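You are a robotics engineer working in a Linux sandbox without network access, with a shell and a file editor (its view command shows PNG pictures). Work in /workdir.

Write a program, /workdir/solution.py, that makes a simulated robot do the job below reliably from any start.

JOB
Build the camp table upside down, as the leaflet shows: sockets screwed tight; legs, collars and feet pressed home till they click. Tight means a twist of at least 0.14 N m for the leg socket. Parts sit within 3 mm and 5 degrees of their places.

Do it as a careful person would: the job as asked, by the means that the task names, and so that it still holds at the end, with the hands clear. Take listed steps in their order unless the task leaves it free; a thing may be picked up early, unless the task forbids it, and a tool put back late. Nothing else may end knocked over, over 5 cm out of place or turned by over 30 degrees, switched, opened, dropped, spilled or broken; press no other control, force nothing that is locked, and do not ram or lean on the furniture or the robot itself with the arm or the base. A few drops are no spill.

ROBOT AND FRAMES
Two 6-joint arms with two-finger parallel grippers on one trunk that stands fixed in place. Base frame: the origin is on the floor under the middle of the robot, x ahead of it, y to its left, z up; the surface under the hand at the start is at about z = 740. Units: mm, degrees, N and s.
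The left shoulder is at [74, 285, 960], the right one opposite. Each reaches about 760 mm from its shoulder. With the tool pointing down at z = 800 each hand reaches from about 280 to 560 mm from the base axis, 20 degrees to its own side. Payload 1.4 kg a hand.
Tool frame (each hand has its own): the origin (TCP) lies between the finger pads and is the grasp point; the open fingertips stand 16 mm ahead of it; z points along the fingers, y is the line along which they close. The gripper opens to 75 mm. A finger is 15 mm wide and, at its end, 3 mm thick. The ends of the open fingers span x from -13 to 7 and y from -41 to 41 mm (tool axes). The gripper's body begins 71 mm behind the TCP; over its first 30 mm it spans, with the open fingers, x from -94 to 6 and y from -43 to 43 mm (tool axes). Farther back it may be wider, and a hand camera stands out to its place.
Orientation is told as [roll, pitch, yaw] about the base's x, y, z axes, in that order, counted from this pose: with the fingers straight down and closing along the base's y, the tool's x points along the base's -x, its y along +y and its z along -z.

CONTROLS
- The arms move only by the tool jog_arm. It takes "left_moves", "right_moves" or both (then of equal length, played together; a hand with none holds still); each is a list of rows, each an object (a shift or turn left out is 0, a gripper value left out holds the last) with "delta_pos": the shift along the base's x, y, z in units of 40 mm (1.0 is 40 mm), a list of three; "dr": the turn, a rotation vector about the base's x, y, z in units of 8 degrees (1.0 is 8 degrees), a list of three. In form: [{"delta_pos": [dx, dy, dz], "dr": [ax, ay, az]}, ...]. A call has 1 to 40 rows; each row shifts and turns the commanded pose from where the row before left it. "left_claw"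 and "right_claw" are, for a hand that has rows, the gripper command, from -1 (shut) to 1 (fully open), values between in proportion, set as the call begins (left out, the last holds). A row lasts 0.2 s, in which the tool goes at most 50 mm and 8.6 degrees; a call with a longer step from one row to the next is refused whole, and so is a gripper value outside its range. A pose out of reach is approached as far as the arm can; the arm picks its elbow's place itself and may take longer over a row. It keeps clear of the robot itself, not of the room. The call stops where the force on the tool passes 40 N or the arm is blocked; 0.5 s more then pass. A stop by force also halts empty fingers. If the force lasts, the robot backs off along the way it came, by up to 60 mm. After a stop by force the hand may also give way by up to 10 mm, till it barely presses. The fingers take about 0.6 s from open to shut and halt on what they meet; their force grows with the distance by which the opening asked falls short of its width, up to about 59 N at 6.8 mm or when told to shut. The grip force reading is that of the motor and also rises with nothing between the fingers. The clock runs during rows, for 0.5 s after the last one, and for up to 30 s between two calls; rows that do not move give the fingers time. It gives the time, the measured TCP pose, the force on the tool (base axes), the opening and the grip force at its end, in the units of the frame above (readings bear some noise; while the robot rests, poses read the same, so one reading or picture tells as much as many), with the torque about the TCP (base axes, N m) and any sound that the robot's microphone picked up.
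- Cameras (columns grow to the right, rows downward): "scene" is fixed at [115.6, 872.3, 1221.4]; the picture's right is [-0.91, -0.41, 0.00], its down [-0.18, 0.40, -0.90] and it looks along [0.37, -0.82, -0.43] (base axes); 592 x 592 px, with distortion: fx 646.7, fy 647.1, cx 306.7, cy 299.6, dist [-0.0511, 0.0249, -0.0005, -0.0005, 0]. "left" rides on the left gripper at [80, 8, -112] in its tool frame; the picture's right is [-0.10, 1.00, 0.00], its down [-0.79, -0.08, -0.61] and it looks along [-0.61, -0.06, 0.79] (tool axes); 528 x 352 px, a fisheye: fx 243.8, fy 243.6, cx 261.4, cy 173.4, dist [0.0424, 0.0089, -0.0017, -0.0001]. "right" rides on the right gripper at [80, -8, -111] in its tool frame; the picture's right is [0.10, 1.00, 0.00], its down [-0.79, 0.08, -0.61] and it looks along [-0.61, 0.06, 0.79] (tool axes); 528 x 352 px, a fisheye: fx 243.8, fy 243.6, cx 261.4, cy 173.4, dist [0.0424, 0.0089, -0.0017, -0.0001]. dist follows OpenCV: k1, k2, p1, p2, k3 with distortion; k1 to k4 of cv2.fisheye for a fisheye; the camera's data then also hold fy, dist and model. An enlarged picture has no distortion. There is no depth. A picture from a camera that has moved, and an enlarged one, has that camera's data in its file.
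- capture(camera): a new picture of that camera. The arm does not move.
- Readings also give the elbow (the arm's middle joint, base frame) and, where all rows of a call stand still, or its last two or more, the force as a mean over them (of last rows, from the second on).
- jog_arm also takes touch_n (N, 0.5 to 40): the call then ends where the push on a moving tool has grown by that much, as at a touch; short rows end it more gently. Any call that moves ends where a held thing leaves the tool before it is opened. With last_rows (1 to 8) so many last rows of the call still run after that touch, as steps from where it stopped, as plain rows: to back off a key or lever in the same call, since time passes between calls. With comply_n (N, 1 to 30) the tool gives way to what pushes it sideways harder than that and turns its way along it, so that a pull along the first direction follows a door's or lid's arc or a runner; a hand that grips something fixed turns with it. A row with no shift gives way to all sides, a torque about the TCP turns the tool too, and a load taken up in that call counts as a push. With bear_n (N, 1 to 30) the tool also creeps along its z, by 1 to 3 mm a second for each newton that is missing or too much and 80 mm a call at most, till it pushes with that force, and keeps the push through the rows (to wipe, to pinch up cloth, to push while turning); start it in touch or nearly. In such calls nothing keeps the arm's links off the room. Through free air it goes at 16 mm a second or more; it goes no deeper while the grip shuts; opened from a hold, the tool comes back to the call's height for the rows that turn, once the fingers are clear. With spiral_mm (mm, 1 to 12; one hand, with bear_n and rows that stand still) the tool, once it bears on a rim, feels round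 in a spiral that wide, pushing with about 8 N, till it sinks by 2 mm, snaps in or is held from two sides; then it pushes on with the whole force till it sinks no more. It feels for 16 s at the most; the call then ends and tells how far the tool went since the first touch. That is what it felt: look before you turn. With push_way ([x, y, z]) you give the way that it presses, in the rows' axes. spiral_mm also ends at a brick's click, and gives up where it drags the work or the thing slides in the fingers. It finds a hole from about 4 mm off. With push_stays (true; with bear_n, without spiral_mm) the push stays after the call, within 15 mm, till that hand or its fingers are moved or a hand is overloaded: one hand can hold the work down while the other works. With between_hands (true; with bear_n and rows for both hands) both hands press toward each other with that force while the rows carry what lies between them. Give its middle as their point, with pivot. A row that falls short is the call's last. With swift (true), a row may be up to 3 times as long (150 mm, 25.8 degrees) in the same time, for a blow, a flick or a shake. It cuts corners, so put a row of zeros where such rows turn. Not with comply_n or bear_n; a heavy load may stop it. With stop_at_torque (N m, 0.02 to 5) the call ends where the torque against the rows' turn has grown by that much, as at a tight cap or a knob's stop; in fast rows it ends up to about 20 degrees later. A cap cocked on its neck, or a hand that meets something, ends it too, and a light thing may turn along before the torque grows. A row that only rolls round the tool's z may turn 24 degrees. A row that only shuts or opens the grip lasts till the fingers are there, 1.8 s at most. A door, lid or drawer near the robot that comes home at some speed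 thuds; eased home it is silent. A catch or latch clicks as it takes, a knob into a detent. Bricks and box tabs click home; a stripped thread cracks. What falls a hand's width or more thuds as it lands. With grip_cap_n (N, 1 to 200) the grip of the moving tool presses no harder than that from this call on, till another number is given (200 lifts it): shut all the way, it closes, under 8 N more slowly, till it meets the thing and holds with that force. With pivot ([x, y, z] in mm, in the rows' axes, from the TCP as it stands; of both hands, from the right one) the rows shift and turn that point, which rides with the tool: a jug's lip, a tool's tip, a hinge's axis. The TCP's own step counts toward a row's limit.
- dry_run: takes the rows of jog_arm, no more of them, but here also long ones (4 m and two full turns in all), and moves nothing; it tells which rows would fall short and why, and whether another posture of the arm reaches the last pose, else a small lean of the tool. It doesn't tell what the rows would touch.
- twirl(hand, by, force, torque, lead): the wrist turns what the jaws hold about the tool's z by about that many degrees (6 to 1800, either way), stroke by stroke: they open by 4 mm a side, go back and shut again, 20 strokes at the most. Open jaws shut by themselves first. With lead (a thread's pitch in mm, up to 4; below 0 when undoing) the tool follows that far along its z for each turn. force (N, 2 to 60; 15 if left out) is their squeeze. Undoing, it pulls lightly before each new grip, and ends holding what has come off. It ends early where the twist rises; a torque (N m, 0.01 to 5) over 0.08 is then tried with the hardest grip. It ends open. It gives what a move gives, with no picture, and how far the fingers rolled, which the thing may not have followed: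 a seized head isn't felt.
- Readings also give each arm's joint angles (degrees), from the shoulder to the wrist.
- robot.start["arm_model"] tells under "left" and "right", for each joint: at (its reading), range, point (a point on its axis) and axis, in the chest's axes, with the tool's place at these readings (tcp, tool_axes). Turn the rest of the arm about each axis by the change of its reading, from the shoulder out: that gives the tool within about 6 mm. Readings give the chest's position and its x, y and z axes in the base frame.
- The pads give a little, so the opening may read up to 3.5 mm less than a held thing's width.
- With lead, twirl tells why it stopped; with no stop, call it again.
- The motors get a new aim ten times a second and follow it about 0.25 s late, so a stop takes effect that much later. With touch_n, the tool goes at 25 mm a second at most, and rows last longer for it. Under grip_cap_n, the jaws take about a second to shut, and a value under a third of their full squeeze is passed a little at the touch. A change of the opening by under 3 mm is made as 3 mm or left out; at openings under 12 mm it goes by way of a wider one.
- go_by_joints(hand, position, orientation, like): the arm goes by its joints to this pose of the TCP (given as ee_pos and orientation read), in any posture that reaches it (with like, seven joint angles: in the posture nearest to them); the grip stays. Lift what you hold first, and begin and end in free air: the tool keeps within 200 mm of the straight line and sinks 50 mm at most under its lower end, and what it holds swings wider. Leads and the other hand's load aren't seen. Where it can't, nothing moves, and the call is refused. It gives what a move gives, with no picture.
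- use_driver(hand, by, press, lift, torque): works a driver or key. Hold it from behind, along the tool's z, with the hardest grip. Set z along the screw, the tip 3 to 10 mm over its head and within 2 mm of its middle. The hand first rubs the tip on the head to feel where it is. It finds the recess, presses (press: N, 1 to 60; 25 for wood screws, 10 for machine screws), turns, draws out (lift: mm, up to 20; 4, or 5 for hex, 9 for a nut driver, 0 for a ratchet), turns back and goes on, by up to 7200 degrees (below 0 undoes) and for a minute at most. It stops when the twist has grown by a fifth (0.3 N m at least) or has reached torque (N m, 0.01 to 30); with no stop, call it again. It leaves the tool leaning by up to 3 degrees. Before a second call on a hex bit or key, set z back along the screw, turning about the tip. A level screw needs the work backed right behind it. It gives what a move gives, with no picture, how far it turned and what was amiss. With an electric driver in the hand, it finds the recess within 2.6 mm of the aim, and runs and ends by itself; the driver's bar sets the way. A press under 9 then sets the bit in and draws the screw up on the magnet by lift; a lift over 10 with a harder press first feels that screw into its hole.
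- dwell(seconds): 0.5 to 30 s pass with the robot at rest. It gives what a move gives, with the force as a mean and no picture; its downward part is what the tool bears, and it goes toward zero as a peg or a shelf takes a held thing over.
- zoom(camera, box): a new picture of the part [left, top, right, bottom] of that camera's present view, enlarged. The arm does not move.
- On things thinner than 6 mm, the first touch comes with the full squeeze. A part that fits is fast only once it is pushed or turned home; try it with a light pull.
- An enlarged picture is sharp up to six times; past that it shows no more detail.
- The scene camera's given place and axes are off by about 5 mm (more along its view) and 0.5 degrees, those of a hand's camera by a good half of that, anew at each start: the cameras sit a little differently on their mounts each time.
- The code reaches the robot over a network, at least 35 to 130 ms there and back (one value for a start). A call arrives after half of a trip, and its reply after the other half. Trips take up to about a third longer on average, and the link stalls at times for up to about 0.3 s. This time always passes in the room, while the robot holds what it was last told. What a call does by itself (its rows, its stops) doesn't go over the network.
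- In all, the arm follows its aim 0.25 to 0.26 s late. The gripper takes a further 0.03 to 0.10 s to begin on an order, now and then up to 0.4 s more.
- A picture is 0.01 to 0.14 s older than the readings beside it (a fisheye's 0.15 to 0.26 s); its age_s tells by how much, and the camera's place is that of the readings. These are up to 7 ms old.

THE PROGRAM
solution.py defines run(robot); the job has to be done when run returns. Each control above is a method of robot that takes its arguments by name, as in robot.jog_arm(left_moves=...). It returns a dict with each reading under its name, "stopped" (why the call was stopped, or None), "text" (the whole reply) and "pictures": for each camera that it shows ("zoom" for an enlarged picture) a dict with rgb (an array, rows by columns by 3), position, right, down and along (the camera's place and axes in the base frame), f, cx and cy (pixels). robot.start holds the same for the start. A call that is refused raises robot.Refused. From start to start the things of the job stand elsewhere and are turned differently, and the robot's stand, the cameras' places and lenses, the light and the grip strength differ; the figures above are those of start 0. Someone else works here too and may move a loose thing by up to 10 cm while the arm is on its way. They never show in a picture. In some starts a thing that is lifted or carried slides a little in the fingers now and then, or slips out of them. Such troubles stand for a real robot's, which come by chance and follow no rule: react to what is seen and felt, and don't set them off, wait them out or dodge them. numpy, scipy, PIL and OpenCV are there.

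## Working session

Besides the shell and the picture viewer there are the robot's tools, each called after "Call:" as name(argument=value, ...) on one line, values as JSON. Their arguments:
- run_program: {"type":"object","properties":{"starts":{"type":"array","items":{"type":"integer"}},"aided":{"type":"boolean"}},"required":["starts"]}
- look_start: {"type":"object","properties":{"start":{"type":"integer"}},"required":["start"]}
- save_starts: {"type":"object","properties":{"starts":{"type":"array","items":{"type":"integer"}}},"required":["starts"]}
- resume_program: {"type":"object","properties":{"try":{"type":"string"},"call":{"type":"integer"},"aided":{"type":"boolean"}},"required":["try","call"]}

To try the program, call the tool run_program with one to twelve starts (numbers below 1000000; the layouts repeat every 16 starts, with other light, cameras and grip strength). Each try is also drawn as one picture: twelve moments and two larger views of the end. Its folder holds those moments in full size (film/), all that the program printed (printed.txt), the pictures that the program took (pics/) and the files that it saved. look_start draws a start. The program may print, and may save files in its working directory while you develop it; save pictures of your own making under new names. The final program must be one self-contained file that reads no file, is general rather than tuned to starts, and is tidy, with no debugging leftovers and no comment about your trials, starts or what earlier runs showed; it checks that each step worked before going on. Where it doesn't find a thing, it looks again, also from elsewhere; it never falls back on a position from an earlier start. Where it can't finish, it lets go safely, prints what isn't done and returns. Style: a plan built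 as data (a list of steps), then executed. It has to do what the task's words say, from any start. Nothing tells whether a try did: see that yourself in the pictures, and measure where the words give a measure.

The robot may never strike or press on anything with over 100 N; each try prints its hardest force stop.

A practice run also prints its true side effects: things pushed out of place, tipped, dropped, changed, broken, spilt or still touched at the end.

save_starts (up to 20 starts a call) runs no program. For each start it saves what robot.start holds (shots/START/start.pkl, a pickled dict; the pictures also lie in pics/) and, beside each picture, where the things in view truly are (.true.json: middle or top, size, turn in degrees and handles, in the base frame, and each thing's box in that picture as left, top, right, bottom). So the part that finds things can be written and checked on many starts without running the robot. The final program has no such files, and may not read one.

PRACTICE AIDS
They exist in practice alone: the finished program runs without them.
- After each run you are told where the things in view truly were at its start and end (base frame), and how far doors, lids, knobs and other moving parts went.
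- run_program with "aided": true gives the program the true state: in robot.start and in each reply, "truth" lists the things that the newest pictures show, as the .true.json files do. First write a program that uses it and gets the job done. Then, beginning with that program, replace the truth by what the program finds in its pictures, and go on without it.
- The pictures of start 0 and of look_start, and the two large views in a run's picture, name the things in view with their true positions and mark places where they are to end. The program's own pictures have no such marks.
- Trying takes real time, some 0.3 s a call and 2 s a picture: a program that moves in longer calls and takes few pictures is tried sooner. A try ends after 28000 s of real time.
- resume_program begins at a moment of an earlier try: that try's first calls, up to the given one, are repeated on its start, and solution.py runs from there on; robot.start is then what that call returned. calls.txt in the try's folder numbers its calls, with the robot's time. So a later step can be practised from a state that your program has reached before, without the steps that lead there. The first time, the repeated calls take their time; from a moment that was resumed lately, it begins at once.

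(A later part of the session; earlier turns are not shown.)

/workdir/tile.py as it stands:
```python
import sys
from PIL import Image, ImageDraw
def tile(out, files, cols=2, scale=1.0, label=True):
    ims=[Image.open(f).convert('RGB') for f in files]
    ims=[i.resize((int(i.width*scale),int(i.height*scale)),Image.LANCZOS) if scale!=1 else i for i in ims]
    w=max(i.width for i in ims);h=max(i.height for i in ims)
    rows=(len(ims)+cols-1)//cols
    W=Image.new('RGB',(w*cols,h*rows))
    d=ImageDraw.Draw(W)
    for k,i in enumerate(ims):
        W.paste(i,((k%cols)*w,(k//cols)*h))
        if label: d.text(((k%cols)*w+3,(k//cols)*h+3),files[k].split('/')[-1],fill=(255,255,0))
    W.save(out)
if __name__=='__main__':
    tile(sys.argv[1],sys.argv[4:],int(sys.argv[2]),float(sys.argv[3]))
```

```bash
cd /workdir; cat src/i_skills.py
```

```text
# ---------------------------------------------------------------- the work

THREAD = 1080.0
LIGHT_GRIP = 9.0
ATTEMPTS = 6


@dataclass(frozen=True)
class Step:
    kind: str
    slot: int
    action: str


class Builder:
    def __init__(self, robot):
        pictures = robot.start["pictures"]
        seats = {hand: inverse(read_pose(robot.start, hand)) @ camera_pose(pictures[hand]) for hand in HANDS}
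        self.link, self.belief = Link(robot), Belief(seats)
        self.arms = {hand: Arm(self.link, hand, self.belief) for hand in HANDS}
        self.world = World(self.belief, self.arms)
        self.last_seen, self.clicks_counted = None, 0

    # ---- getting about

    def other(self, arm):
        return self.arms["left" if arm.hand == "right" else "right"]

    def nearer_arm(self, point):
        return self.arms["left" if point[1] > 60 else "right"]

    def travel(self, arm, joints):
        self.park(self.other(arm))
        self.drive(arm, joints)

    def drive(self, arm, joints):
        part = self.world.held(arm.hand)
        for margin in (18, 12, 7):
            path = find_path(self.world, arm.hand, joints, arm.width, part and (part.kind, part.local), margin)
            if path is not None:
                return arm.follow(path, 2 * margin)
        raise Setback(f"no clear path for the {arm.hand} arm")

    def park(self, arm, postures=PARKED):
        if norm(arm.joints - postures[arm.hand]) > 8:
            self.drive(arm, postures[arm.hand])

    def back_off(self, arm):
        arm.aim, arm.grasp = arm.reading, None
        arm.slide(self.world.standoff(arm.hand, arm.tool))

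    # ---- looking

    def look(self, arm, view=None):
        """Corrects the belief from a picture, a wide one unless given, allowing for the top having been pushed."""
        view, belief = view or arm.capture(), self.belief
        state, covariance = belief.state.copy(), belief.covariance.copy()
        self.world.mask(view)
        for pushed in (0, 5, 15, 15):
            belief.loosen("top", pushed * np.array([0.3, 1, 1]))
            if belief.observe(view, arm.hand, arm.joints):
                return view
            if pushed == 15 and (top := find_top([view], BOARD_HEIGHT)) is not None:
                belief.state[belief.slots["top"]] = top[:3]
        belief.state, belief.covariance = state, covariance
        return view

    def watch(self, arm):
        """Has the other hand see where this one has pushed the top; returns how far it was turned clockwise."""
        watcher, before = self.other(arm), self.belief.value("top")[0]
        self.belief.loosen("top", [1.5, 3, 3])
        self.look(watcher, watcher.zoom(carry(self.belief.top, block((*-TOP_HALF, 0), (*TOP_HALF, 0)))))
        return before - self.belief.value("top")[0]

    def lookouts(self, arm, targets, distance, count, eyes=(), skip=(), beside=None):
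        """Takes a hand's camera to several views of some points and yields each wide picture."""
        eyes = list(eyes)
        for _ in range(count):
            for joints in viewpoints(self.world, arm.hand, targets, distance, eyes, skip, beside)[:3]:
                try:
                    (self.drive if beside else self.travel)(arm, joints)
                except Setback:
                    continue
                view = self.look(arm)
                eyes.append(view.frame[:3, 3])
                yield view
                break

    def close_up(self, arm, points, skip):
        view = arm.zoom(points)
        self.world.mask(view, skip, view.distance(np.mean(points, 0)) + 5)
        return view

    def get_bearings(self):
        """Finds the top, and calibrates both arms and their cameras against it."""
        scene = self.link.reply["pictures"]["scene"]
        views = [View(scene, camera_pose(scene))] + [arm.capture() for arm in self.arms.values()]
        for arm in self.arms.values():
            if find_top(views, BOARD_HEIGHT) is None:
                arm.follow([WATCHING[arm.hand]], 20)
                views.append(arm.capture())
        if (top := find_top(views, BOARD_HEIGHT)) is None:
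            raise Setback("the table top can't be found")
        self.belief.begin(top)
        for arm in self.arms.values():
            self.look(arm)
        for hand, arm in self.arms.items():
            middle = self.belief.top[:3, 3] + (0, -60 * SIDE[hand], 0)
            fits = [arm.find_fingers() for _ in self.lookouts(arm, [middle], 260, 4)]
            if not any(fit.quality > 0.45 for fit in fits):
                raise Setback(f"the {hand} fingers don't stand out in the pictures")
            self.belief.eyes[hand] = inverse(max(fits, key=lambda fit: fit.quality).frame) @ self.belief.seats[hand]

    def missing(self, kinds):
        return [kind for kind in kinds if sum(part.kind == kind for part in self.world.parts) < STOCK[kind]]

    def inspect(self, arm, view, focus=None):
        """Notes the missing parts that a wide picture shows; returns what may be one as (quality, place, eye).

        A fair fit is enough at the focus, which has been seen before.
        """
        world, doubts = self.world, []
        for point, kinds in suspects(world, view):
            if not self.missing(kinds) or world.room(balls(point, 0)) < 5 or len(doubts) > 8:
                continue
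            close = view if SHAPES[kinds[0]].long else self.close_up(arm, point + block((-44, -44, -12), (44, 44, 20)), ())
            kind, fit = identify(world, close, point, kinds)
            middle, share = carry(fit.frame, SHAPES[kind].middle), shown(close, kind, fit.frame)
            seen_before = focus is not None and norm((middle - focus)[:2]) < 25
            if not self.missing([kind]) or world.room(carry_balls(fit.frame, part_balls(kind))) < -3:
                continue
            if fit.quality > FAIR_FIT[kind] + 0.13 * (not seen_before) and share > (0.5 if seen_before else 0.85):
                world.parts.append(Part(kind))
                world.put(world.parts[-1], fit.frame)
            else:
                doubts.append((fit.quality, middle, view.frame[:3, 3]))
        return doubts

    def survey(self, kinds):
        """Looks over the table, then again at whatever was in doubt, until all parts of these kinds are known."""
        def look_at(target, eyes=(), focus=None):
            for arm in (self.nearer_arm(target), self.other(self.nearer_arm(target))):
                for view in self.lookouts(arm, [target], 220, 1, eyes) if self.missing(kinds) else ():
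                    return self.inspect(arm, view, focus)
            return []

        places, doubts = [carry(self.belief.board, (x, y, 0)) for x, y in SURVEY], []
        if self.last_seen is not None:
            near = np.r_[self.last_seen[:2], BOARD_HEIGHT]
            places, self.last_seen = sorted([near, *places], key=lambda place: norm(place - near)), None
        for first, last in ((0, 6), (6, None)):
            for place in places[first:last]:
                doubts += look_at(place)
            for quality, place, eye in sorted(doubts, key=lambda entry: -entry[0])[:6]:
                if quality > 0.45 and self.world.room(balls(place, 0)) > 5:
                    look_at(place, [eye], place)
            doubts = []

    def remeasure(self, arm, part):
        """Measures a part again from where the camera is; returns whether it was seen well."""
        world, shape = self.world, SHAPES[part.kind]
        around = carry(world.frame(part), shape.vertices[::12])
        around = np.vstack([around + step for step in block((-9, -9, -4), (9, 9, 4 if part.slot is None else 25))])
        view = self.close_up(arm, around, [part] + (part.slot is not None) * world.stack(part))
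        fit = refit(world, view, part)
        seen = fit.quality > FAIR_FIT[part.kind] - 0.12 and shown(view, part.kind, fit.frame) > 0.25
        if seen:
            world.put(part, fit.frame)
        return seen

    def confirm(self, arm, part):
        """Makes sure with a hand's camera, from several sides if need be, that a part is in its place; else forgets it."""
        world = self.world
        self.belief.loosen("top", [1, 2, 2])
        here = [self.look(arm)] * int(in_view(carry(inverse(arm.tool), [world.middle(part)]), arm.width)[0])
        views = self.lookouts(arm, [world.middle(part)], 220, 2, [view.frame[:3, 3] for view in here], world.stack(part))
        if not any(self.remeasure(arm, part) for _ in itertools.chain(here, views)):
            self.last_seen = world.middle(part) if self.last_seen is None else self.last_seen
            world.parts.remove(part)
            raise Setback(f"a {part.kind} isn't where it should be")

    def measure_hold(self, arm, part):
        """Measures how a part sits in the fingers, where it may have slid or swung."""
        shape, tool, before = SHAPES[part.kind], arm.tool, self.world.frame(part)
        view = self.close_up(arm, carry(before, shape.vertices[::12]), [part])
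        covariance = doubt([0.3, 3, 0.3], [0.7, 0.3, 0.7], tool[:3, :3]) + doubt(0, [0, 0, 2.5])
        fit = fit_shape([view], shape.pieces, before, covariance, inverse(part.local)[:3, 3])
        self.world.put(part, fit.frame, arm.hand)

    def gauge(self, arm, part, supports):
        """Measures a held part against what it goes on, with the other hand's camera as a second eye."""
        world, shape, shots = self.world, SHAPES[part.kind], []

        def shoot(viewer):
            for support in supports:
                if in_view(carry(inverse(viewer.tool), [world.mouth(support)]), viewer.width)[0]:
                    around = world.mouth(support) + block((-20, -20, -20), (20, 20, 40))
                    shots.append((self.close_up(viewer, around, [part, *world.stack(support)]), support))

        mouths = np.array([world.mouth(support) for support in supports])
        eyes = [carry(arm.tool, EYE[:3, 3])] if in_view(carry(inverse(arm.tool), mouths), arm.width).any() else []
        for k, _ in enumerate(self.lookouts(self.other(arm), mouths, 230, 4, eyes, [part, *supports], arm)):
            for viewer in [self.other(arm)] + [arm] * (k == 0):
                shoot(viewer)
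            views = []
            for view, support in shots:
                found = anchored(view.without(shape.pieces, world.frame(part), 3), SHAPES[support.kind], world.frame(support))
                if found:
                    found.hidden = view.hidden
                    views.append(found)
            fit = fit_shape(views, shape.pieces, world.frame(part), doubt(1.5, 2.5), rounds=4)
            spread = np.linalg.eigvalsh(fit.covariance[3:5, 3:5])[-1] + np.radians(shape.rod) ** 2 * fit.covariance[2, 2]
            if fit.quality > 0.5 and spread < (0.55 + 0.15 * k) ** 2:
                world.put(part, fit.frame, arm.hand)
                return
        raise Setback(f"the {part.kind} and its seat can't be made out")

    # ---- handling

    def grasp(self, part, move):
        """Comes up to a part, measures it again if it is loose, and closes the fingers on it."""
        arm, grasp, world = self.arms[move.hand], move.grasp, self.world
        arm.grip(grasp.opening)
        standoff = inverse(world.frame(part)) @ world.standoff(arm.hand, world.frame(part) @ move.pick)
        for doubted in (False, True):
            self.travel(arm, self.belief.joints_for(arm.hand, world.frame(part) @ standoff))
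            self.look(arm)
            if part.slot is not None or self.remeasure(arm, part) or doubted:
                break
            self.confirm(arm, part)
        arm.grasp, tool = grasp, world.frame(part) @ move.pick
        arm.slide(world.frame(part) @ standoff @ shift(z=14), 2.5)
        arm.slide(tool, 1.5)
        error = (inverse(arm.tool) @ tool)[:3, 3]
        part.refuge = (part.base, part.local, part.slot)
        part.base, part.local = arm.hand, shift(*error * (1, 0, 1)) @ inverse(move.pick)
        arm.pinch(SHAPES[part.kind].squeeze)
        return arm

    def hold_of(self, arm, part):
        return [replace(arm.grasp, frame=inverse(part.local))]

    def place(self, arm, part, stance):
        """Carries a held part to a stance and lowers it there; returns the tool's pose at which it is all down."""
        world, base = self.world, self.world.ground(stance.frame)
        cost, tool = Stance(world, part, stance.frame, supports=stance.supports, force=stance.force,
                            choices=self.hold_of(arm, part)).best(arm.hand)
        if np.isinf(cost):
            raise Setback(f"the {part.kind} can't be put there as it is held")
        local = inverse(world.base(base)) @ tool @ part.local

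        def above(height):
            return moved(world.base(base) @ local, height * UP) @ inverse(part.local)

        self.travel(arm, self.belief.joints_for(arm.hand, above(stance.rise)))
        part.refuge = (base, local, stance.supports[0].slot if stance.supports else None)
        self.look(arm)
        self.measure_hold(arm, part)
        mouth = stance.rise - HOVER
        for attempt in range(4 if stance.supports else 0):
            if attempt == 3:
                raise Setback(f"the {part.kind} didn't go on")
            arm.slide(above(stance.rise), 2.5)
            self.gauge(arm, part, stance.supports)
            arm.slide(above(mouth + 3.5), 1.3)
            if arm.seek(above(mouth)):
                part.slot = stance.supports[0].slot
                break
            arm.ease()
            self.belief.loosen("top", [0.7, 2, 2])
        else:
            arm.slide(above(5), 2.0)
        arm.lower(above(0), THREAD / 300 if part.kind == "socket" and stance.supports else -1)
        return above(0)

    def release(self, arm, part, frame):
        """Lets go of a part, which comes to rest at this pose, and backs off."""
        arm.ease()
        arm.grip(arm.grasp.opening)
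        self.world.put(part, frame)
        self.back_off(arm)

    def carry_out(self, part, move):
        """Picks a part up and lowers it onto the move's target; returns the arm and the tool's pose there."""
        arm = self.grasp(part, move)
        arm.slide(moved(arm.tool, LIFT * UP))
        return arm, self.place(arm, part, move.target)

    def shift_aside(self, part, move):
        arm, seat = self.carry_out(part, move)
        self.release(arm, part, seat @ part.local)

    def make_room(self, parts):
        """Gets one of some parts that can't be taken out into the open, or else moves what is in its way."""
        for part in parts:
            if move := rough_move(self.world, part):
                return self.shift_aside(part, move)
        for part in parts:
            if other := blocker(self.world, part):
                return self.shift_aside(other, route(self.world, other, havens(self.world, other))[0])
        raise Setback(f"no {parts[0].kind} can be reached")

    def goals(self, part, step):
        frame = self.belief.top @ home(step.kind, step.slot)
        supports = [self.world.fitted(*support) for support in supports_of(step.kind, step.slot)]
        return [Stance(self.world, part, moved(frame, short * UP), supports=supports, force=16 * (step.action == "press"),
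                       extra=short / 25) for short in ((0, 20, 40) if step.action == "thread" else (0,))]

    def deliver(self, step):
        """Starts a part on its seat, regripping and making room as needed; ends holding it there."""
        world, target = self.world, (self.belief.top @ home(step.kind, step.slot))[:3, 3]
        order = {part: norm(world.middle(part) - target) + 200 * world.whim * CHANCE.random() for part in world.parts}
        for _ in range(10):
            if not world.loose(step.kind):
                self.survey([step.kind])
            parts = sorted(world.loose(step.kind), key=lambda part: order.get(part, 0))
            if not parts:
                raise Setback(f"no {step.kind} can be found")
            routes = ((part, route(world, part, self.goals(part, step))) for part in parts)
            part, moves = next(((part, moves) for part, moves in routes if moves), (None, []))
            if len(moves) == 1:
                return part, *self.carry_out(part, moves[0])
            if moves:
                order[part] = -1
                self.shift_aside(part, moves[0])
            else:
                self.make_room(parts)
        raise Setback(f"no grip takes the {step.kind} to its place")

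    def left_on(self, step):
        """The part that an earlier attempt has left on its seat, if any."""
        part = self.world.fitted(step.kind, step.slot)
        if part:
            self.confirm(self.nearer_arm(self.world.middle(part)), part)
        return part

    # ---- fastening

    def screw(self, step):
        """Spins a socket down with fingers that slip once it is seated, then tightens it till the top turns along."""
        world, part, seat = self.world, self.left_on(step), home(step.kind, step.slot)
        if part is None:
            part, arm, _ = self.deliver(step)
            self.release(arm, part, self.belief.top @ seat @ shift(z=THREAD / 300))
            self.confirm(self.other(arm), part)
        part.local = seat @ shift(z=max(0.0, THREAD - part.turned) / 300)
        origin = world.frame(part)[:3, 3]
        hand, grasp, spins = longest_stroke(world, part, pose(at=origin))
        arm = self.arms[hand]

        def tools(turns):
            return pose(at=world.frame(part)[:3, 3]) @ spin(UP, spins[0] - turns) @ grasp.frame

        arm.grip(grasp.opening)
        self.travel(arm, self.belief.joints_for(hand, world.standoff(hand, tools(0))))
        self.park(self.other(arm), WATCHING)
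        self.look(arm)
        arm.grasp, squeeze, most = grasp, LIGHT_GRIP, part.turned + 2 * THREAD
        while not part.done:
            if part.turned > most:
                raise Setback("the socket doesn't get tight")
            arm.slide(tools(0), 2.0)
            arm.pinch(squeeze)
            run = np.linspace(0, spins[0] - spins[-1], 2 + int((spins[0] - spins[-1]) / 7.5))
            homeward = np.clip(0.6 * (origin - world.frame(part)[:3, 3]), -4, 4) * (1, 1, 0)
            turned = arm.twist(moved(tools(run), np.outer(run / run[-1], homeward)))
            arm.grip(grasp.opening)
            part.turned += turned
            part.local = seat @ shift(z=max(0.0, THREAD - part.turned) / 300)
            self.watch(arm)
            arm.play(arm.reading_for(tools(run[run < turned + 4][::-1])))
            if part.turned > THREAD + 60:
                arm.slide(tools(0), 2.0)
                arm.pinch()
                for turn in range(8, 37, 4):
                    arm.play([arm.pushing(tools(turn), 1.5)])
                    part.done = self.watch(arm) > 1.5
                    if part.done:
                        break
                arm.play([arm.reading_for(tools(turn))], rest=0)
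                arm.grip(grasp.opening)
                squeeze = min(squeeze + 2, 2 * LIGHT_GRIP)
        self.back_off(arm)

    def press(self, step):
        """Presses a part home, harder and harder till it clicks."""
        part = self.left_on(step)
        if part is None:
            part, arm, seat = self.deliver(step)
        else:
            arm = self.grasp(part, firmest_move(self.world, part))
            seat = arm.tool
        part.done = self.link.clicks > self.clicks_counted or arm.press(seat)
        self.release(arm, part, self.belief.top @ home(step.kind, step.slot))
        if not part.done:
            raise Setback(f"the {part.kind} didn't click")

    def thread(self, step):
        """Slides a brace down two legs."""
        world, part, seat = self.world, self.left_on(step), home(step.kind, step.slot)

        def stuck():
            ends = carry(inverse(seat) @ part.local, np.outer([-1, 1], EX) * SHAPES[part.kind].rod)
            return ends[:, 2].max() > 4

        if part is None or stuck():
            if part is None:
                part, arm, _ = self.deliver(step)
            else:
                arm = self.grasp(part, firmest_move(world, part))
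                arm.lower(self.belief.top @ seat @ inverse(part.local), -1)
            self.release(arm, part, self.belief.top @ seat)
            self.confirm(self.other(arm), part)
            if stuck():
                raise Setback(f"the {part.kind} is stuck on the legs")
        part.local, part.done = seat, True

    # ---- the whole job

    def put_away(self, arm, part):
        """Sets a held part down in the handiest place, if need be just as it is held."""
        world, hold, frame = self.world, self.hold_of(arm, part), self.world.frame(part)
        options = list(stages(world, part, world.middle(part), hold))
        options += [Stance(world, part, world.rest(part.kind, moved(frame, spot - world.middle(part))), extra=3, choices=hold)
                    for spot in free_spots(world, part, [world.middle(part)] * 3)]
        stance = min(options, key=lambda stance: stance.best(arm.hand)[0] + world.whim * CHANCE.random())
        self.release(arm, part, self.place(arm, part, stance) @ part.local)

    def free_hand(self, arm):
        """Has a hand let go of what it holds, or see where that has got to if it has slipped out."""
        part = self.world.held(arm.hand)
        arm.ease()
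        if part and not arm.holding:
            self.last_seen = self.world.middle(part)
            part.base, part.local, part.slot = part.refuge
            self.release(arm, part, self.world.frame(part))
            self.confirm(arm, part)
        elif part and part.slot is None:
            arm.slide(moved(arm.tool, 15 * UP))
            self.put_away(arm, part)
        elif part:
            self.release(arm, part, self.world.frame(part))
        elif arm.grasp:
            arm.grip(arm.grasp.opening)
            self.back_off(arm)

    def recover(self):
        """Frees both hands after a setback, and looks for what has gone missing."""
        for arm in list(self.arms.values()) * 4:
            if arm.grasp:
                self.attempt(self.free_hand, arm)
        self.belief.loosen("top", [1.5, 3, 3])
        if self.last_seen is not None:
            self.attempt(self.survey, STOCK)

    def attempt(self, action, *arguments):
        try:
            action(*arguments)
        except Setback as setback:
            print(f"Setback: {setback}.")
            return False
        return True

    def perform(self, step):
        self.clicks_counted = self.link.clicks
        getattr(self, step.action)(step)

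    def build(self, plan):
        """Works through the plan, kind by kind; a step that fails is put off and tried another way."""
        for _, steps in itertools.groupby(plan, lambda step: step.kind):
            waiting = [(step, 0) for step in steps]
            while waiting:
                step, failures = waiting.pop(0)
                if failures == ATTEMPTS:
                    return
                self.world.whim = 0.4 * failures
                if not self.attempt(self.perform, step):
                    waiting.append((step, failures + 1))
                    self.recover()

    def finish(self, plan):
        """Takes the hands out of the way and tells what isn't done."""
        for arm in self.arms.values():
            if not self.world.held(arm.hand):
                self.attempt(self.park, arm)
        undone = [step for step in plan if not getattr(self.world.fitted(step.kind, step.slot), "done", False)]
        print("Not done: " + ", ".join(f"{step.kind} at corner {step.slot}" for step in undone) if undone else "The table is built.")


PLAN = ([Step("socket", slot, "screw") for slot in (1, 3, 0, 2)]
        + [Step("leg", slot, "press") for slot in (1, 0, 3, 2)]
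        + [Step("long brace", slot, "thread") for slot in (0, 2)]
        + [Step("short brace", slot, "thread") for slot in (0, 1)]
        + [Step("collar", slot, "press") for slot in (1, 0, 3, 2)]
        + [Step("foot", slot, "press") for slot in (1, 0, 3, 2)])


def run(robot):
    builder = Builder(robot)
    if builder.attempt(builder.get_bearings):
        builder.attempt(builder.survey, STOCK)
        builder.build(PLAN)
    builder.finish(PLAN)
```

```bash
cd /workdir; cat dev/tail.py build.py dev/o dev/lib.py dev/base.py
```

```text
# ================= dev harness
import sys,os,pickle,time,traceback,inspect as _insp
from PIL import Image
np.set_printoptions(precision=1,suppress=True,linewidth=200)
_NAMES={'leg socket':'socket','lock collar':'collar','rubber foot':'foot','table leg':'leg','long brace':'long brace','short brace':'short brace'}
class _R:
    def __init__(s,r): s.r=r;s.start=r.start;s.n=0;s.clock=0;s.truth=r.start.get('truth');s.pics=0
    def __getattr__(s,k):
        f=getattr(s.r,k)
        if k=='Refused': return f
        def g(**a):
            s.n+=1;o=f(**a);k=='jog_arm' and _jog(s,a,o);s.clock=o.get('clock',s.clock);s.pics+=k in('zoom','capture')
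            if o.get('truth'): s.truth=o['truth']
            return o
        return g
_G={}
def _jog(s,a,o):
    for h in HANDS:
        if h+'_moves' not in a: continue
        c=_G.setdefault('cmd',{}).get(h)
        if c is None: c=read_pose(o,h)
        else:
            for r in a[h+'_moves']: c=nudged(c,np.r_[np.multiply(r.get('dr',[0,0,0]),8),np.multiply(r.get('delta_pos',[0,0,0]),40)])
        if o['stopped']: c=read_pose(o,h)
        _G['cmd'][h]=c;fr=[x.function for x in _insp.stack(0)[2:7] if x.function not in('g','play','_play2')]
        open('jog.txt','a').write(f"{s.n} {h} {fr[0]} {len(a[h+'_moves'])} "+' '.join(f'{x:.2f}' for x in np.r_[backward(h,c),backward(h,read_pose(o,h))])+'\n')
def _dump(tag,*a):
    def slim(v):
        if isinstance(v,list): return [slim(x) for x in v]
        if isinstance(v,View): return ('view',cv2.imencode('.png',v.rgb,[cv2.IMWRITE_PNG_COMPRESSION,1])[1],np.packbits(v.hidden),v.lens,v.frame,v.slack)
        return v
    _G['j']=_G.get('j',0)+1;os.makedirs('dump',exist_ok=True);pickle.dump([slim(x) for x in a],open(f"dump/{_G['r'].n:04d}_{_G['j']}_{tag.replace(' ','')}.pkl",'wb'))
def _log(*a): _G['f'].write(f"[{_G['r'].n} {_G['r'].clock:.0f}] "+'  '*_G.get('d',0)+' '.join(str(x) for x in a)+'\n')
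def _fmt(x):
    if isinstance(x,Part): return f'<{x.kind} {x.base} {x.slot}>'
    if isinstance(x,Arm): return x.hand
    if isinstance(x,Stance): return f'S{x.frame[:3,3]}t{angle(x.frame[:3,2],UP):.0f}'
    if isinstance(x,Move): return f'M({x.hand} ga{angle(x.pick[:3,2],-UP):.0f}{"+-"[int(x.grasp.frame[0,2]<0)]} w{x.grasp.width} {x.grasp.frame[:3,3]} {_fmt(x.target)})'
    if isinstance(x,np.ndarray): return str(x[:3,3]) if x.shape==(4,4) else str(x) if x.size<8 else '..'
    if isinstance(x,(list,tuple)): return '['+' '.join(map(_fmt,x[:6]))+']'
    if isinstance(x,float): return f'{x:.2f}'
    if isinstance(x,View): return 'view'
    if isinstance(x,Fit): return f'fit q{x.quality:.2f}'
    if isinstance(x,Step): return f'{x.kind}/{x.slot}'
    return str(x)[:90]
def _trace(cls,name):
    f=getattr(cls,name)
    def g(self,*a,**k):
        _log(name,*map(_fmt,a));_G['d']=_G.get('d',0)+1
        try:
            o=f(self,*a,**k)
            if o is not None and not isinstance(o,(Arm,tuple)): _log('=',_fmt(o))
            return o
        except Setback as e:
            if not getattr(e,'said',0): _log('SETBACK',e);e.said=1
            raise
        finally: _G['d']-=1
    setattr(cls,name,g)
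def _pic(v,lines,tag):
    im=np.clip(v.rgb*(150/max(np.percentile(v.rgb,80),40)),0,255).astype(np.uint8)
    cs,_=cv2.findContours(v.hidden,cv2.RETR_LIST,cv2.CHAIN_APPROX_NONE);cv2.drawContours(im,cs,-1,(255,255,0),1)
    for l in lines:
        for u in v.project(l.points): cv2.circle(im,(int(round(u[0])),int(round(u[1]))),1,(255,0,0),-1)
    os.makedirs('dbg',exist_ok=True);Image.fromarray(im).save(f"dbg/{_G['r'].n:04d}_{tag.replace(' ','')}.jpg",quality=88)
_fit=fit_shape
def fit_shape(views,pieces,frame,cov,pivot=(0,0,0),*a,**k):
    f=_fit(views,pieces,frame,cov,pivot,*a,**k);kind=next((n for n,s in SHAPES.items() if s.pieces is pieces),'x');who=sys._getframe(1).f_code.co_name
    if any(fr.function=='identify' for fr in _insp.stack(0)[1:6]): return f
    if any(fr.function=='refit' for fr in _insp.stack(0)[1:4]): return f
    _dump(who+'_'+kind,views,kind,frame,cov,pivot)
    _log('fit',kind,carry(f.frame,pivot),f'tilt {angle(f.frame[:3,2],UP):.1f} q{f.quality:.2f} n{len(f.matched)} moved',twist_between(frame@shift(*pivot),f.frame@shift(*pivot)))
    if who in('gauge',): _log('  sd',np.sqrt(np.diag(f.covariance))*10,'eyes',*[(v.frame[:3,3]-f.frame[:3,3]).round() for v in views])
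    _G['i']=_G.get('i',0)+1
    for k,v in enumerate(views): _pic(v,[silhouette(v,pieces,f.frame)],f"{who}_{kind}_{_G['i']}_{k}")
    return f
_ident=identify
def identify(world,view,point,kinds):
    kind,f=_ident(world,view,point,kinds);_log('identify',point,kinds,'->',kind,carry(f.frame,SHAPES[kind].middle),f'tilt {angle(f.frame[:3,2],UP):.0f} q{f.quality:.2f}')
    _pic(view,[silhouette(view,SHAPES[kind].pieces,f.frame)],'id_'+kind);return kind,f
_refit=refit
def refit(world,view,part):
    F=world.frame(part);f=_refit(world,view,part);k=part.kind;m=shift(*SHAPES[k].middle)
    _log('refit',k,carry(f.frame,SHAPES[k].middle),f'tilt {angle(f.frame[:3,2],UP):.1f} q{f.quality:.2f} v{shown(view,k,f.frame):.1f} moved',twist_between(F@m,f.frame@m))
    _dump('refit_'+k,view,k,F,copy.deepcopy(vars(world.belief)),part.slot);_pic(view,[silhouette(view,SHAPES[k].pieces,f.frame)],'refit_'+k);return f
_route=route
def route(world,part,goals):
    t=time.process_time();m=_route(world,part,goals);_log('route',part.kind,world.middle(part),_fmt(m),f'{time.process_time()-t:.0f}s');return m
_obs=Belief.observe
def _observe(self,view,hand,joints,fixed=()):
    rel=lambda:inverse(self.top)@self.tool(hand,joints);a=rel();b4=copy.deepcopy(vars(self));s4=self.state;o=_obs(self,view,hand,joints,fixed)
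    if self.state is s4: o=f'IGNORED {o}' and (_log('obs ignored'),_dump('obs',view,b4,hand,joints),_pic(view,[straight_edges(view,self.top,rim_runs(TOP_HALF,14,TOP_THICK,'green'),5)],'obs'),o)[-1]
    _log('obs',hand[0],'zoom' if fixed else '',o,'tool/top moved',twist_between(a,rel()),'top',self.value('top'),'board',self.value('board'))
    if fixed or not o: _pic(view,[silhouette(view,p,self.top@pl) for p,pl in fixed]+[straight_edges(view,self.top,rim_runs(TOP_HALF,14,TOP_THICK,'green'),5)],'obs')
    return o
Belief.observe=_observe
_play=Arm.play
def _play2(self,aims,rest=1,**o):
    try: _play(self,aims,rest,**o)
    finally:
        r=self.reply;h=self.hand;who=sys._getframe(1).f_code.co_name
        extra=[l for l in r['text'].split('\n') if not l.startswith(('left_','right_','chest','clock')) and l.strip() and 'joints allow' not in l and 'stops so far' not in l]
        F=np.array(r[h+'_force'])
        if who not in('settle','slide','follow') or extra or norm(F)>6:
            _log('.',who,self.tool[:3,3],'lag',twist_between(self.reading,self.aim),'F',F,'Mz',r[h+'_moment'][2],'w',r[h+'_grip_width'],*[e[:330] for e in extra])
Arm.play=_play2
for _n,_f in list(vars(Builder).items()):
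    if callable(_f) and _n[0]!='_' and not _insp.isgeneratorfunction(_f) and _n not in('other','watch','look','close_up','missing','part_at','goals','drive','park','travel','hold_of','back_off','nearer_arm','attempt','left_on','carry_out','build'): _trace(Builder,_n)
for _n in('lower','seek','press'): _trace(Arm,_n)
def _save(b,name):
    st={k:v for k,v in vars(b).items() if k not in('link','arms','world','belief')};st['reply_']=b.link.reply
    st['n_']=_G['r'].n;st['k_']=_G.get('k',0)
    pickle.dump((vars(b.belief),[vars(p) for p in b.world.parts],st,{h:{k:v for k,v in vars(a).items() if k not in('link','belief','grasp')} for h,a in b.arms.items()},_G['start']),open(f'{name}.pkl','wb'));_log('CHECKPOINT',name,'pics',_G['r'].pics,'cpu',round(time.process_time()))
_perform=Builder.perform
def _perform2(self,step):
    _G['k']=k=PLAN.index(step)
    _G['c']=c=_G.get('c',-1)+1;_save(self,f'cp{c:02d}')
    return _perform(self,step)
Builder.perform=_perform2
_run=run
def run(robot):
    _G['f']=sys.stdout=open('out.txt','w',buffering=1);r=_G['r']=_R(robot);_G['start']={k:v for k,v in robot.start.items() if k!='truth'}
    try:
        if not RESUME: _run(r)
        else:
            bel,parts,st,arms,start=pickle.load(open(RESUME,'rb'));r.start=_G['start']=start;b=Builder(r);vars(b.belief).update(bel);b.world.parts=[p for p in b.world.parts if p.kind in('cup','stud') and not any(q['kind']=='cup' for q in parts)]+[Part(**p) for p in parts];vars(b).update(st)
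            for h in HANDS: vars(b.arms[h]).update({k:v for k,v in arms[h].items() if k in('aim','lead')})
            b.link.reply={**st.get('reply_',{}),**robot.start}
            r.n=st.get('n_',0)
            b.build([s for s in PLAN[:UNTIL] if not getattr(b.world.fitted(s.kind,s.slot),'done',0)])
            if not UNTIL: b.finish(PLAN)
            _save(b,'cp99')
    except Exception: _log('CRASH',''.join(traceback.format_exc().splitlines(True)[-9:]))
    _log('END pics',r.pics,'cpu',round(time.process_time()))
def _attempt(self,action,*a):
    try: action(*a)
    except Setback as e: _log('FAILED',getattr(action,'__name__',''),*map(_fmt,a),e);return False
    except Exception:
        _log('CRASH',''.join(traceback.format_exc().splitlines(True)[-9:]));return False
    return True
Builder.attempt=_attempt
_build=Builder.build
def _build2(self,plan):
    for _,steps in itertools.groupby(plan,lambda s:s.kind):
        _build(self,[s for s in steps if all((p:=self.world.fitted(*k)) and (p.done or p.kind=='stud') for k in supports_of(s.kind,s.slot))])
Builder.build=_build2;ATTEMPTS=3
"""build.py | build.py dev [run/cp.pkl [until]] [x=dev/file.py]"""
import glob,sys
s=''.join(open(f).read().rstrip('\n')+'\n\n\n' for f in sorted(glob.glob('/workdir/src/[a-z]_*.py'))).rstrip('\n')+'\n'
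x=[a[2:] for a in sys.argv if a.startswith('x=')];A=[a for a in sys.argv if not a.startswith('x=')]
if len(A)>1:
    res=A[2] if len(A)>2 else None;until=int(A[3]) if len(A)>3 else None
    s+=open('/workdir/dev/tail.py').read()+f"RESUME={res and '/workdir/runs/'+res!r};UNTIL={until}\n"
    for f in x: s+=open(f).read()
    if res: print([l for l in open('/workdir/runs/'+res.split('/')[0]+'/out.txt') if 'CHECKPOINT '+res.split('/')[1][:-4]+' ' in l])
compile(s,'s','exec');open('/workdir/solution.py','w').write(s)
#!/bin/bash
# usage: o run [from] [to] [all]
f=/workdir/runs/$1/out.txt
awk -v a=${2:-0} -v b=${3:-999999} '{n=substr($1,2)+0; if($1 ~ /^\[/) cur=n; if(cur>=a && cur<=b) print}' $f | { if [ -z "$4" ]; then grep -v -e ' obs ' -e ' \. ' -e 'relocate' -e 'measure_hold' -e 'hover ' -e '  = ' -e ' release' -e 'survey \[' -e 'inspect '; else cat; fi; } | sed -e 's/  */ /g' | cut -c1-${W:-190}
import glob,os
_src=os.environ.get('SRC','/workdir/src')
for _f in sorted(glob.glob(_src+'/[a-z]_*.py')): exec(compile(open(_f).read(),_f,'exec'),globals())
np.set_printoptions(precision=2,suppress=True,linewidth=170)

import pickle
def undump(p):
    def fat(v):
        if isinstance(v,list): return [fat(x) for x in v]
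        if isinstance(v,tuple) and len(v) and isinstance(v[0],str) and v[0]=='view':
            rgb=cv2.imdecode(v[1],1);w=View(dict(v[3],rgb=rgb),v[4]);w.hidden=np.unpackbits(v[2])[:w.hidden.size].reshape(w.hidden.shape).copy();w.slack=v[5];return w
        return v
    return fat(pickle.load(open(p,'rb')))
def draw(v,lines,path=None):
    from PIL import Image
    im=np.clip(v.rgb*(150/max(np.percentile(v.rgb,80),40)),0,255).astype(np.uint8)
    cs,_=cv2.findContours(v.hidden,cv2.RETR_LIST,cv2.CHAIN_APPROX_NONE);cv2.drawContours(im,cs,-1,(255,255,0),1)
    for l in lines:
        for u in v.project(l.points): cv2.circle(im,(int(round(u[0])),int(round(u[1]))),1,(255,0,0),-1)
    if path: Image.fromarray(im).save(path)
    return im
class _Fake:
    def __init__(s,start): s.start=start
def load(cp):
    bel,parts,st,arms,start=pickle.load(open('/workdir/runs/'+cp,'rb'));b=Builder(_Fake(start));vars(b.belief).update(bel);b.world.parts=[Part(**p) for p in parts];vars(b).update(st)
    b.link.reply=st.get('reply_',start)
    return b
def setq(b,h,q):
    T=forward(h,np.array(q,float));a=b.link;a.reply=dict(a.reply)
    a.reply[h+'_ee_pos']=T[:3,3];a.reply[h+'_orientation']=Rotation.from_matrix(T[:3,:3]@np.diag([-1.,1,-1])).as_euler('xyz',degrees=True)
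exec(open('/workdir/dev/lib.py').read())
import sys,json,glob,time
KIT={0:(435,50),1:(435,100),2:(535,0),3:(485,0),4:(535,100),5:(435,200),6:(485,50),7:(535,-50),8:(485,50),9:(385,100),10:(485,50),11:(435,0),12:(535,-50),13:(385,0),14:(385,50),15:(435,50)}
NAMES={'leg socket':'socket','lock collar':'collar','rubber foot':'foot','table leg':'leg','long brace':'long brace','short brace':'short brace'}
def truth_frame(t):
    k=NAMES[t['name']]
    return k,pose(at=t['centre'])@spin(UP,t['yaw']-90*(k not in('long brace','short brace')))@spin(EY,t['tilt'])@shift(*-SHAPES[k].middle)
def fake(s):
    d=pickle.load(open(f'/workdir/shots/{s}/start.pkl','rb'));b=Builder(_Fake(d));b.belief.begin(np.array([0,*KIT[s%16],751.]));W=b.world;seen={}
    for h in HANDS: setq(b,h,PARKED[h])
    for f in glob.glob(f'/workdir/shots/{s}/pics/*.true.json'):
        for t in json.load(open(f))['things']:
            if NAMES[t['name']] in('socket','collar','foot'): seen[tuple(t['centre'])]=truth_frame(t)
    for k,F in seen.values(): p=Part(k,'board',None);W.put(p,F);W.parts.append(p)
    return b
def desc(b,m):
    g=m.grasp.frame;F=m.target.frame;_,tool=Stance(b.world,m.target.part,F,supports=m.target.supports,force=m.target.force,choices=[m.grasp]).best(m.hand)
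    f=f" Fmax {MOST_LAG/lag(m.hand,backward(m.hand,tool),1):.0f}" if m.target.force else ''
    return f"{m.hand[0]} pt{angle(m.pick[:3,2],-UP):.0f} ga{angle(g[:3,2],-UP):.0f} w{m.grasp.width:.0f} > {F[:3,3].round(0).astype(int).tolist()} t{angle(F[:3,2],UP):.0f}{f};"
def restore(s,state):
    d=pickle.load(open(f'/workdir/shots/{s%16}/start.pkl','rb'));b=Builder(_Fake(d));bel,parts,reply=state
    vars(b.belief).update(bel);b.world.parts=[Part(**p) for p in parts];b.link.reply={**d,**reply};return b
def truths(s):
    out=[]
    for f in glob.glob(f'/workdir/shots/{s%16}/pics/*.true.json'):
        for t in json.load(open(f))['things']:
            if NAMES[t['name']] in('socket','collar','foot'): out.append((NAMES[t['name']],tuple(np.array(t['centre'])-[*KIT[s%16],751]),t['tilt']))
    return sorted(set(out))
```

```bash
cd /workdir; dev/o 028_start32 290 330 all | cut -c1-200 | head -70; ls runs/028_start32/dbg | sed -n 1,200p | grep -E '^03[0-3]'
```

```text
[292 593] . grip [333.6 201.4 797.3] lag [ 0.5 -0.1 0.3 -0.3 0.5 -0.3] F [-0.8 -0.2 1.4] Mz 0.0 w 24.4
[293 598] . twist [334.1 199.1 797.8] lag [ 0.4 0. -0.3 -1.3 -1.5 -1.1] F [-0.1 -1. 2.6] Mz 0.06 w 24.4
[294 600] . grip [333.6 198.9 797.7] lag [ 0.4 0.1 0.2 -0.8 -1.3 -1. ] F [-0.5 0.1 0.6] Mz 0.0 w 44.4
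[295 600] obs r True tool/top moved [ 0. -0. 0. 0.2 -0. 0. ] top [ -0.5 415.9 71. ] board [ 0.8 435.5 55.9 751.1]
[296 606] . screw [331.7 201.2 796.1] lag [-0.8 0.9 0.2 0.2 0.5 0.4] F [ 1.2 0.3 -0.3] Mz 0.01 w 44.4
[298 609] . grip [332.1 201.1 796. ] lag [-0.2 0.2 -0.3 -0.4 0.2 0. ] F [-0.3 0.2 0.7] Mz -0.13 w 22.6
[299 610] . screw [334.8 203.5 795.8] lag [-0.3 0.7 -1.8 -4.5 -0.2 -1.6] F [-1.6 -0.3 0.2] Mz 0.29 w 22.6
[300 610] obs r True tool/top moved [ 0. -0. 0.8 3.6 -2.6 -0. ] top [ -1.2 416.5 72.1] board [ 0.8 435.5 55.9 751.1]
[301 611] . screw [337.8 205.1 795.8] lag [-0.3 0.7 -1.7 -5. 0.2 -1.5] F [-0.9 -0.8 -0.2] Mz 0.14 w 22.6
[302 611] obs r True tool/top moved [ 0. -0. 0.7 2.4 -2.4 -0. ] top [ -1.9 417.7 73.1] board [ 0.8 435.5 55.9 751.2]
[303 613] . screw [341.2 206.7 795.9] lag [-0.3 0.7 -2.3 -5.5 0.6 -1.6] F [-0.1 0.2 1.1] Mz 0.24 w 22.6
[304 613] obs r True tool/top moved [ 0. 0. 2.6 17.5 -2.9 -0.2] top [ -4.5 414.8 71.4] board [ 0.8 435.5 55.9 751.2]
[305 614] . screw [343. 207.2 795.7] lag [-0.6 0.5 -1.6 -2.8 0.6 0.8] F [ 0.1 -0.4 -0.1] Mz 0.31 w 22.6
[306 615] . grip [342.8 208.5 796. ] lag [-0.8 0.5 -1. -2.6 -0.7 0.5] F [-0.4 0.1 0.1] Mz 0.02 w 44.4
[307 617] CHECKPOINT cp02 pics 101 cpu 133
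[307 617] perform socket/0
[307 617] screw socket/0
[307 617] deliver socket/0
[307 617] route socket [ 524.1 -399.1 753.7] [M(right ga110+ w30 [-8.9 0. 3.3] S[ 374.7 -250.9 767.5]t96) M(right ga60+ w24 [-8.2 0. 39.1] S[489.3 -64.9 757.2]t0)] 1s
[307 617] shift_aside <socket board None> M(right ga110+ w30 [-8.9 0. 3.3] S[ 374.7 -250.9 767.5]t96)
[307 617] grasp <socket board None> M(right ga110+ w30 [-8.9 0. 3.3] S[ 374.7 -250.9 767.5]t96)
[308 619] . grip [ 292.6 -241.8 1047. ] lag [ 0. -0.4 -0.2 0.8 -0.4 0.9] F [-0.3 0.6 0.5] Mz -0.01 w 44.4
[311 629] obs r True tool/top moved [ 0.2 0.1 0. -0.4 0.3 -0.8] top [ -4.6 414.9 70.7] board [ 0.8 435.6 55.9 751.2]
[311 629] remeasure right <socket board None>
[312 629] refit socket [ 522.9 -402.5 754.1] tilt 96.3 q0.28 v0.1 moved [-0. -0. -9.7 -1. -3.3 0.4]
[312 629] = False
[312 629] confirm right <socket board None>
[313 629] obs r True tool/top moved [ 0. 0. 0. -1.2 0.4 -0.1] top [ -4.6 416.3 70.2] board [ 0.8 435.6 55.9 751.2]
[313 629] remeasure right <socket board None>
[314 629] refit socket [ 522.8 -402.4 754.1] tilt 96.3 q0.34 v0.1 moved [ 0. -0. -8.7 -1.1 -3.2 0.4]
[314 629] = False
[316 635] obs r True tool/top moved [ 0. -0.1 -0.1 0.5 -0.4 0.3] top [ -4.6 416.3 70.3] board [ 0.8 435.7 56. 751.2]
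[316 635] remeasure right <socket board None>
[317 635] refit socket [ 520.8 -401.5 754.2] tilt 96.3 q0.21 v0.1 moved [-0. 0. 11.9 -3.1 -2.4 0.6]
[317 635] = False
[319 640] obs r True tool/top moved [ 0.3 0. -0.1 0.3 1.6 0.2] top [ -4.6 416.2 70.2] board [ 0.8 435.5 55.8 751.2]
[319 640] remeasure right <socket board None>
[320 640] refit socket [ 526.4 -398. 754.3] tilt 96.3 q0.01 v0.3 moved [ 0. -0. -13.8 2.7 1.3 0.6]
[320 640] = False
[320 640] SETBACK a socket isn't where it should be
[320 640] FAILED _perform2 socket/0 a socket isn't where it should be
[320 640] recover
[320 640] survey {'socket': 4, 'leg': 4, 'long brace': 2, 'short brace': 2, 'collar': 4, 'foot': 4}
[322 645] obs r True tool/top moved [ 0.2 -0.1 0.3 2.9 1.4 0.3] top [ -5.1 417.2 69.5] board [ 0.8 435.5 55.8 751.2]
[322 645] inspect right view None
[323 645] identify [ 624.2 -290.5 755.2] ['socket', 'foot'] -> socket [ 634.6 -290. 753.9] tilt 97 q0.78
[323 645] = []
[323 645] CHECKPOINT cp03 pics 111 cpu 145
[323 645] perform socket/2
[323 645] screw socket/2
[323 645] deliver socket/2
[323 645] route socket [ 634.6 -290. 753.9] [] 0s
[323 645] route socket [ 523.6 -400.1 755.4] [M(right ga110+ w30 [-8.9 0. 3.3] S[ 374.4 -250.9 767.5]t96) M(right ga60+ w24 [-8.2 0. 35.2] S[321. -52.5 757.2]t0)] 1s
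[323 645] shift_aside <socket board None> M(right ga110+ w30 [-8.9 0. 3.3] S[ 374.4 -250.9 767.5]t96)
[323 645] grasp <socket board None> M(right ga110+ w30 [-8.9 0. 3.3] S[ 374.4 -250.9 767.5]t96)
[324 653] . grip [ 409.6 -366.7 999.7] lag [ 0. 0. -0.1 0.1 -0.1 -0.1] F [-0.1 0.2 0.7] Mz 0.04 w 44.4
[326 658] obs r True tool/top moved [ 0. 0.1 0.1 -0.4 -0.1 -0.3] top [ -5.1 417.3 69.6] board [ 0.8 435.5 55.8 751.2]
[326 658] remeasure right <socket board None>
[327 658] refit socket [ 521.1 -400.8 754.5] tilt 96.7 q0.53 v1.0 moved [ 0.2 -0.2 0.5 -2.5 -0.7 -0.8]
[327 658] = True
0312_refit_socket.jpg
0314_refit_socket.jpg
0317_refit_socket.jpg
0320_refit_socket.jpg
0323_id_socket.jpg
0327_refit_socket.jpg
0335_measure_hold_socket_22_0.jpg
```

```bash
cd /workdir; for s in 32 33 34 35 36 37 38 39 40 41 42 43; do echo == $s; grep -h -e FAILED -e CRASH runs/028_start$s/out.txt | sed -e 's/  */ /g' -e 's/FAILED //' -e 's/perform //' | cut -c1-90 | head -24; done
```

```text
== 32
[320 640] _perform2 socket/0 a socket isn't where it should be
[831 1508] _perform2 long brace/2 the long brace is stuck on the legs
[1223 2044] _perform2 foot/0 the foot didn't go on
== 33
[161 348] _perform2 socket/1 the socket and its seat can't be made out
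[557 1105] _perform2 socket/1 the socket and its seat can't be made out
[800 1506] _perform2 leg/2 no clear path for the left arm
[801 1509] _perform2 leg/2 no clear path for the left arm
[875 1602] _perform2 leg/2 the leg didn't go on
[945 1712] _perform2 long brace/0 a long brace isn't where it should be
[1050 2469] _perform2 long brace/0 the long brace is stuck on the legs
[1371 2918] _perform2 foot/0 the foot didn't go on
[1462 3036] _perform2 foot/3 the foot didn't go on
[1550 3146] _perform2 foot/0 the foot didn't go on
[1639 3255] _perform2 foot/3 the foot didn't go on
[1725 3353] _perform2 foot/0 the foot didn't go on
== 34
[327 681] _perform2 socket/0 a socket isn't where it should be
[362 775] _perform2 socket/2 a pose is out of the right arm's reach
[430 862] _perform2 socket/0 the socket and its seat can't be made out
[540 1076] _perform2 socket/0 a socket isn't where it should be
[812 1506] _perform2 collar/1 no clear path for the left arm
[813 1511] _perform2 collar/3 no clear path for the left arm
[915 1648] _perform2 collar/3 a collar isn't where it should be
[1115 1900] _perform2 foot/3 the foot didn't go on
[1200 1995] _perform2 foot/2 the foot didn't go on
[1288 2095] _perform2 foot/3 the foot didn't go on
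[1372 2191] _perform2 foot/2 the foot didn't go on
[1458 2289] _perform2 foot/3 the foot didn't go on
[1548 2392] _perform2 foot/2 the foot didn't go on
== 35
[142 334] _perform2 socket/1 the socket and its seat can't be made out
[261 573] _perform2 socket/0 something is in the right hand's way
[271 584] _perform2 socket/2 something is in the right hand's way
[435 886] _perform2 socket/0 the socket and its seat can't be made out
[1113 1967] _perform2 collar/3 no collar can be reached
[1113 1967] _perform2 collar/2 no collar can be reached
[1113 1967] _perform2 collar/3 no collar can be reached
[1113 1967] _perform2 collar/2 no collar can be reached
[1113 1967] _perform2 collar/3 no collar can be reached
[1113 1967] _perform2 collar/2 no collar can be reached
[1247 2155] _perform2 foot/0 the foot didn't go on
[1343 2267] _perform2 foot/3 the foot didn't go on
[1465 2424] _perform2 foot/0 the foot didn't go on
== 36
[241 645] _perform2 socket/1 a socket isn't where it should be
[438 1189] _perform2 socket/3 a socket isn't where it should be
[659 1793] _perform2 socket/0 a socket isn't where it should be
[868 2338] _perform2 socket/2 a socket isn't where it should be
[927 2510] _perform2 socket/1 a socket isn't where it should be
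[960 2590] _perform2 socket/3 a socket isn't where it should be
[1162 2975] _perform2 socket/2 a socket isn't where it should be
[1360 3529] _perform2 socket/1 a socket isn't where it should be
[1545 4028] _perform2 socket/3 no socket can be reached
[1545 4028] _perform2 socket/2 no socket can be reached
[1556 4078] _perform2 leg/0 the right arm was stopped: stopped in row 3 (right hand): the 
[1575 4105] g right the leg and its seat can't be made out
[1597 4140] g right the leg and its seat can't be made out
[1617 4168] g right the leg and its seat can't be made out
[1639 4200] g right the leg and its seat can't be made out
[1652 4216] _perform2 leg/0 a leg isn't where it should be
[1858 4781] _perform2 leg/0 the right arm was stopped: stopped in row 3 (right hand): the 
[1878 4805] g right the leg and its seat can't be made out
[1900 4835] g right the leg and its seat can't be made out
[1920 4863] g right the leg and its seat can't be made out
[1942 4893] g right the leg and its seat can't be made out
== 37
[110 275] _perform2 socket/1 a socket isn't where it should be
[148 358] _perform2 socket/3 a socket isn't where it should be
[377 780] _perform2 socket/2 the socket and its seat can't be made out
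[571 1112] _perform2 socket/3 a socket isn't where it should be
[709 1364] _perform2 socket/3 a socket isn't where it should be
[934 1838] _perform2 long brace/0 the long brace and its seat can't be made out
[980 1899] _perform2 long brace/0 the long brace and its seat can't be made out
[1298 2306] _perform2 foot/1 the foot didn't go on
[1426 2462] _perform2 foot/2 the foot didn't go on
[1553 2612] _perform2 foot/2 the foot didn't go on
[1637 2705] _perform2 foot/2 the foot didn't go on
== 38
[734 1281] _perform2 long brace/0 the long brace is stuck on the legs
[808 1373] _perform2 long brace/2 the long brace is stuck on the legs
[834 1419] _perform2 long brace/2 the long brace is stuck on the legs
[856 1457] _perform2 long brace/2 the long brace is stuck on the legs
[895 1503] _perform2 short brace/0 the short brace is stuck on the legs
[944 1563] _perform2 short brace/1 the short brace is stuck on the legs
[966 1596] _perform2 short brace/0 the short brace is stuck on the legs
[989 1626] _perform2 short brace/1 a short brace isn't where it should be
[1072 2256] _perform2 short brace/0 the short brace is stuck on the legs
[1123 2755] _perform2 short brace/1 no short brace can be found
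[1161 2830] _perform2 collar/1 the collar didn't click
[1277 2971] _perform2 collar/3 something is in the left hand's way
[1279 2973] g left the collar can't be put there as it is held
[1303 3010] _perform2 collar/2 something is in the left hand's way
[1326 3038] _perform2 collar/1 a collar isn't where it should be
[1408 3614] _perform2 collar/3 something is in the left hand's way
[1487 3718] _perform2 collar/2 the collar didn't click
[1513 3763] _perform2 collar/1 the collar and its seat can't be made out
[1517 3775] g left the left arm was stopped: stopped in row 11 (left hand): the arm was bl
[1521 3781] g left something is in the left hand's way
[1557 3821] _perform2 collar/3 something is in the left hand's way
[1559 3823] g left the collar can't be put there as it is held
[1579 3851] _perform2 collar/2 a collar isn't where it should be
[1631 4390] _perform2 foot/1 no clear path for the left arm
== 39
[629 1141] _perform2 leg/1 the leg didn't click
[761 1334] _perform2 leg/1 the left fingers didn't close on the part as they should
[780 1358] _perform2 leg/1 the left fingers didn't close on the part as they should
[1012 1679] _perform2 foot/0 a foot isn't where it should be
[1097 1775] _perform2 foot/3 the foot didn't go on
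[1185 1881] _perform2 foot/2 the foot didn't go on
[1270 1978] _perform2 foot/0 the foot didn't go on
[1362 2089] _perform2 foot/3 the foot didn't go on
[1447 2193] _perform2 foot/2 the foot didn't go on
[1573 2344] _perform2 foot/3 the foot didn't go on
[1664 2453] _perform2 foot/2 the foot didn't go on
== 40
[288 637] _perform2 socket/3 something is in the right hand's way
[428 881] _perform2 socket/2 a socket isn't where it should be
[504 1071] _perform2 socket/3 a socket isn't where it should be
[521 1099] _perform2 socket/2 a socket isn't where it should be
[540 1127] _perform2 socket/3 a socket isn't where it should be
[557 1152] _perform2 socket/2 a socket isn't where it should be
[932 1754] _perform2 foot/0 a foot isn't where it should be
[1014 1841] _perform2 foot/0 the foot didn't go on
[1102 1938] _perform2 foot/0 the foot didn't go on
== 41
[100 282] _perform2 socket/1 something is in the left hand's way
[131 333] _perform2 socket/3 no clear path for the right arm
[144 353] _perform2 socket/0 a socket isn't where it should be
[168 410] _perform2 socket/2 a socket isn't where it should be
[369 864] _perform2 socket/0 a socket isn't where it should be
[1088 2103] _perform2 collar/3 something is in the left hand's way
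[1139 2177] _perform2 collar/3 no collar can be reached
[1139 2177] _perform2 collar/3 no collar can be reached
[1249 2321] _perform2 foot/0 the foot didn't go on
[1262 2344] _perform2 foot/3 no clear path for the left arm
[1338 2435] _perform2 foot/2 the foot didn't go on
[1393 2510] _perform2 foot/3 a foot isn't where it should be
[1470 2621] _perform2 foot/3 the foot and its seat can't be made out
[1471 2623] g right a pose is out of the right arm's reach
[1472 2624] g right a pose is out of the right arm's reach
[1473 2626] g right a pose is out of the right arm's reach
[1474 2627] g right a pose is out of the right arm's reach
== 42
[134 302] _perform2 socket/1 the left fingers didn't close on the part as they should
[146 314] g left a socket isn't where it should be
[954 1641] _perform2 short brace/0 the short brace is stuck on the legs
== 43
[1010 1734] _perform2 collar/0 the collar and its seat can't be made out
[1101 1832] _perform2 collar/3 the collar didn't go on
[1194 1952] _perform2 collar/3 no collar can be reached
[1194 1952] _perform2 collar/3 no collar can be reached
[1351 2145] _perform2 foot/3 the foot didn't go on
```

```bash
cd /workdir; python tile.py /tmp/a.png 3 0.8 runs/028_start32/dbg/031[247]_refit_socket.jpg runs/028_start32/dbg/032[07]_refit_socket.jpg runs/028_start32/dbg/0323_id_socket.jpg
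```

```text
(no output)
```

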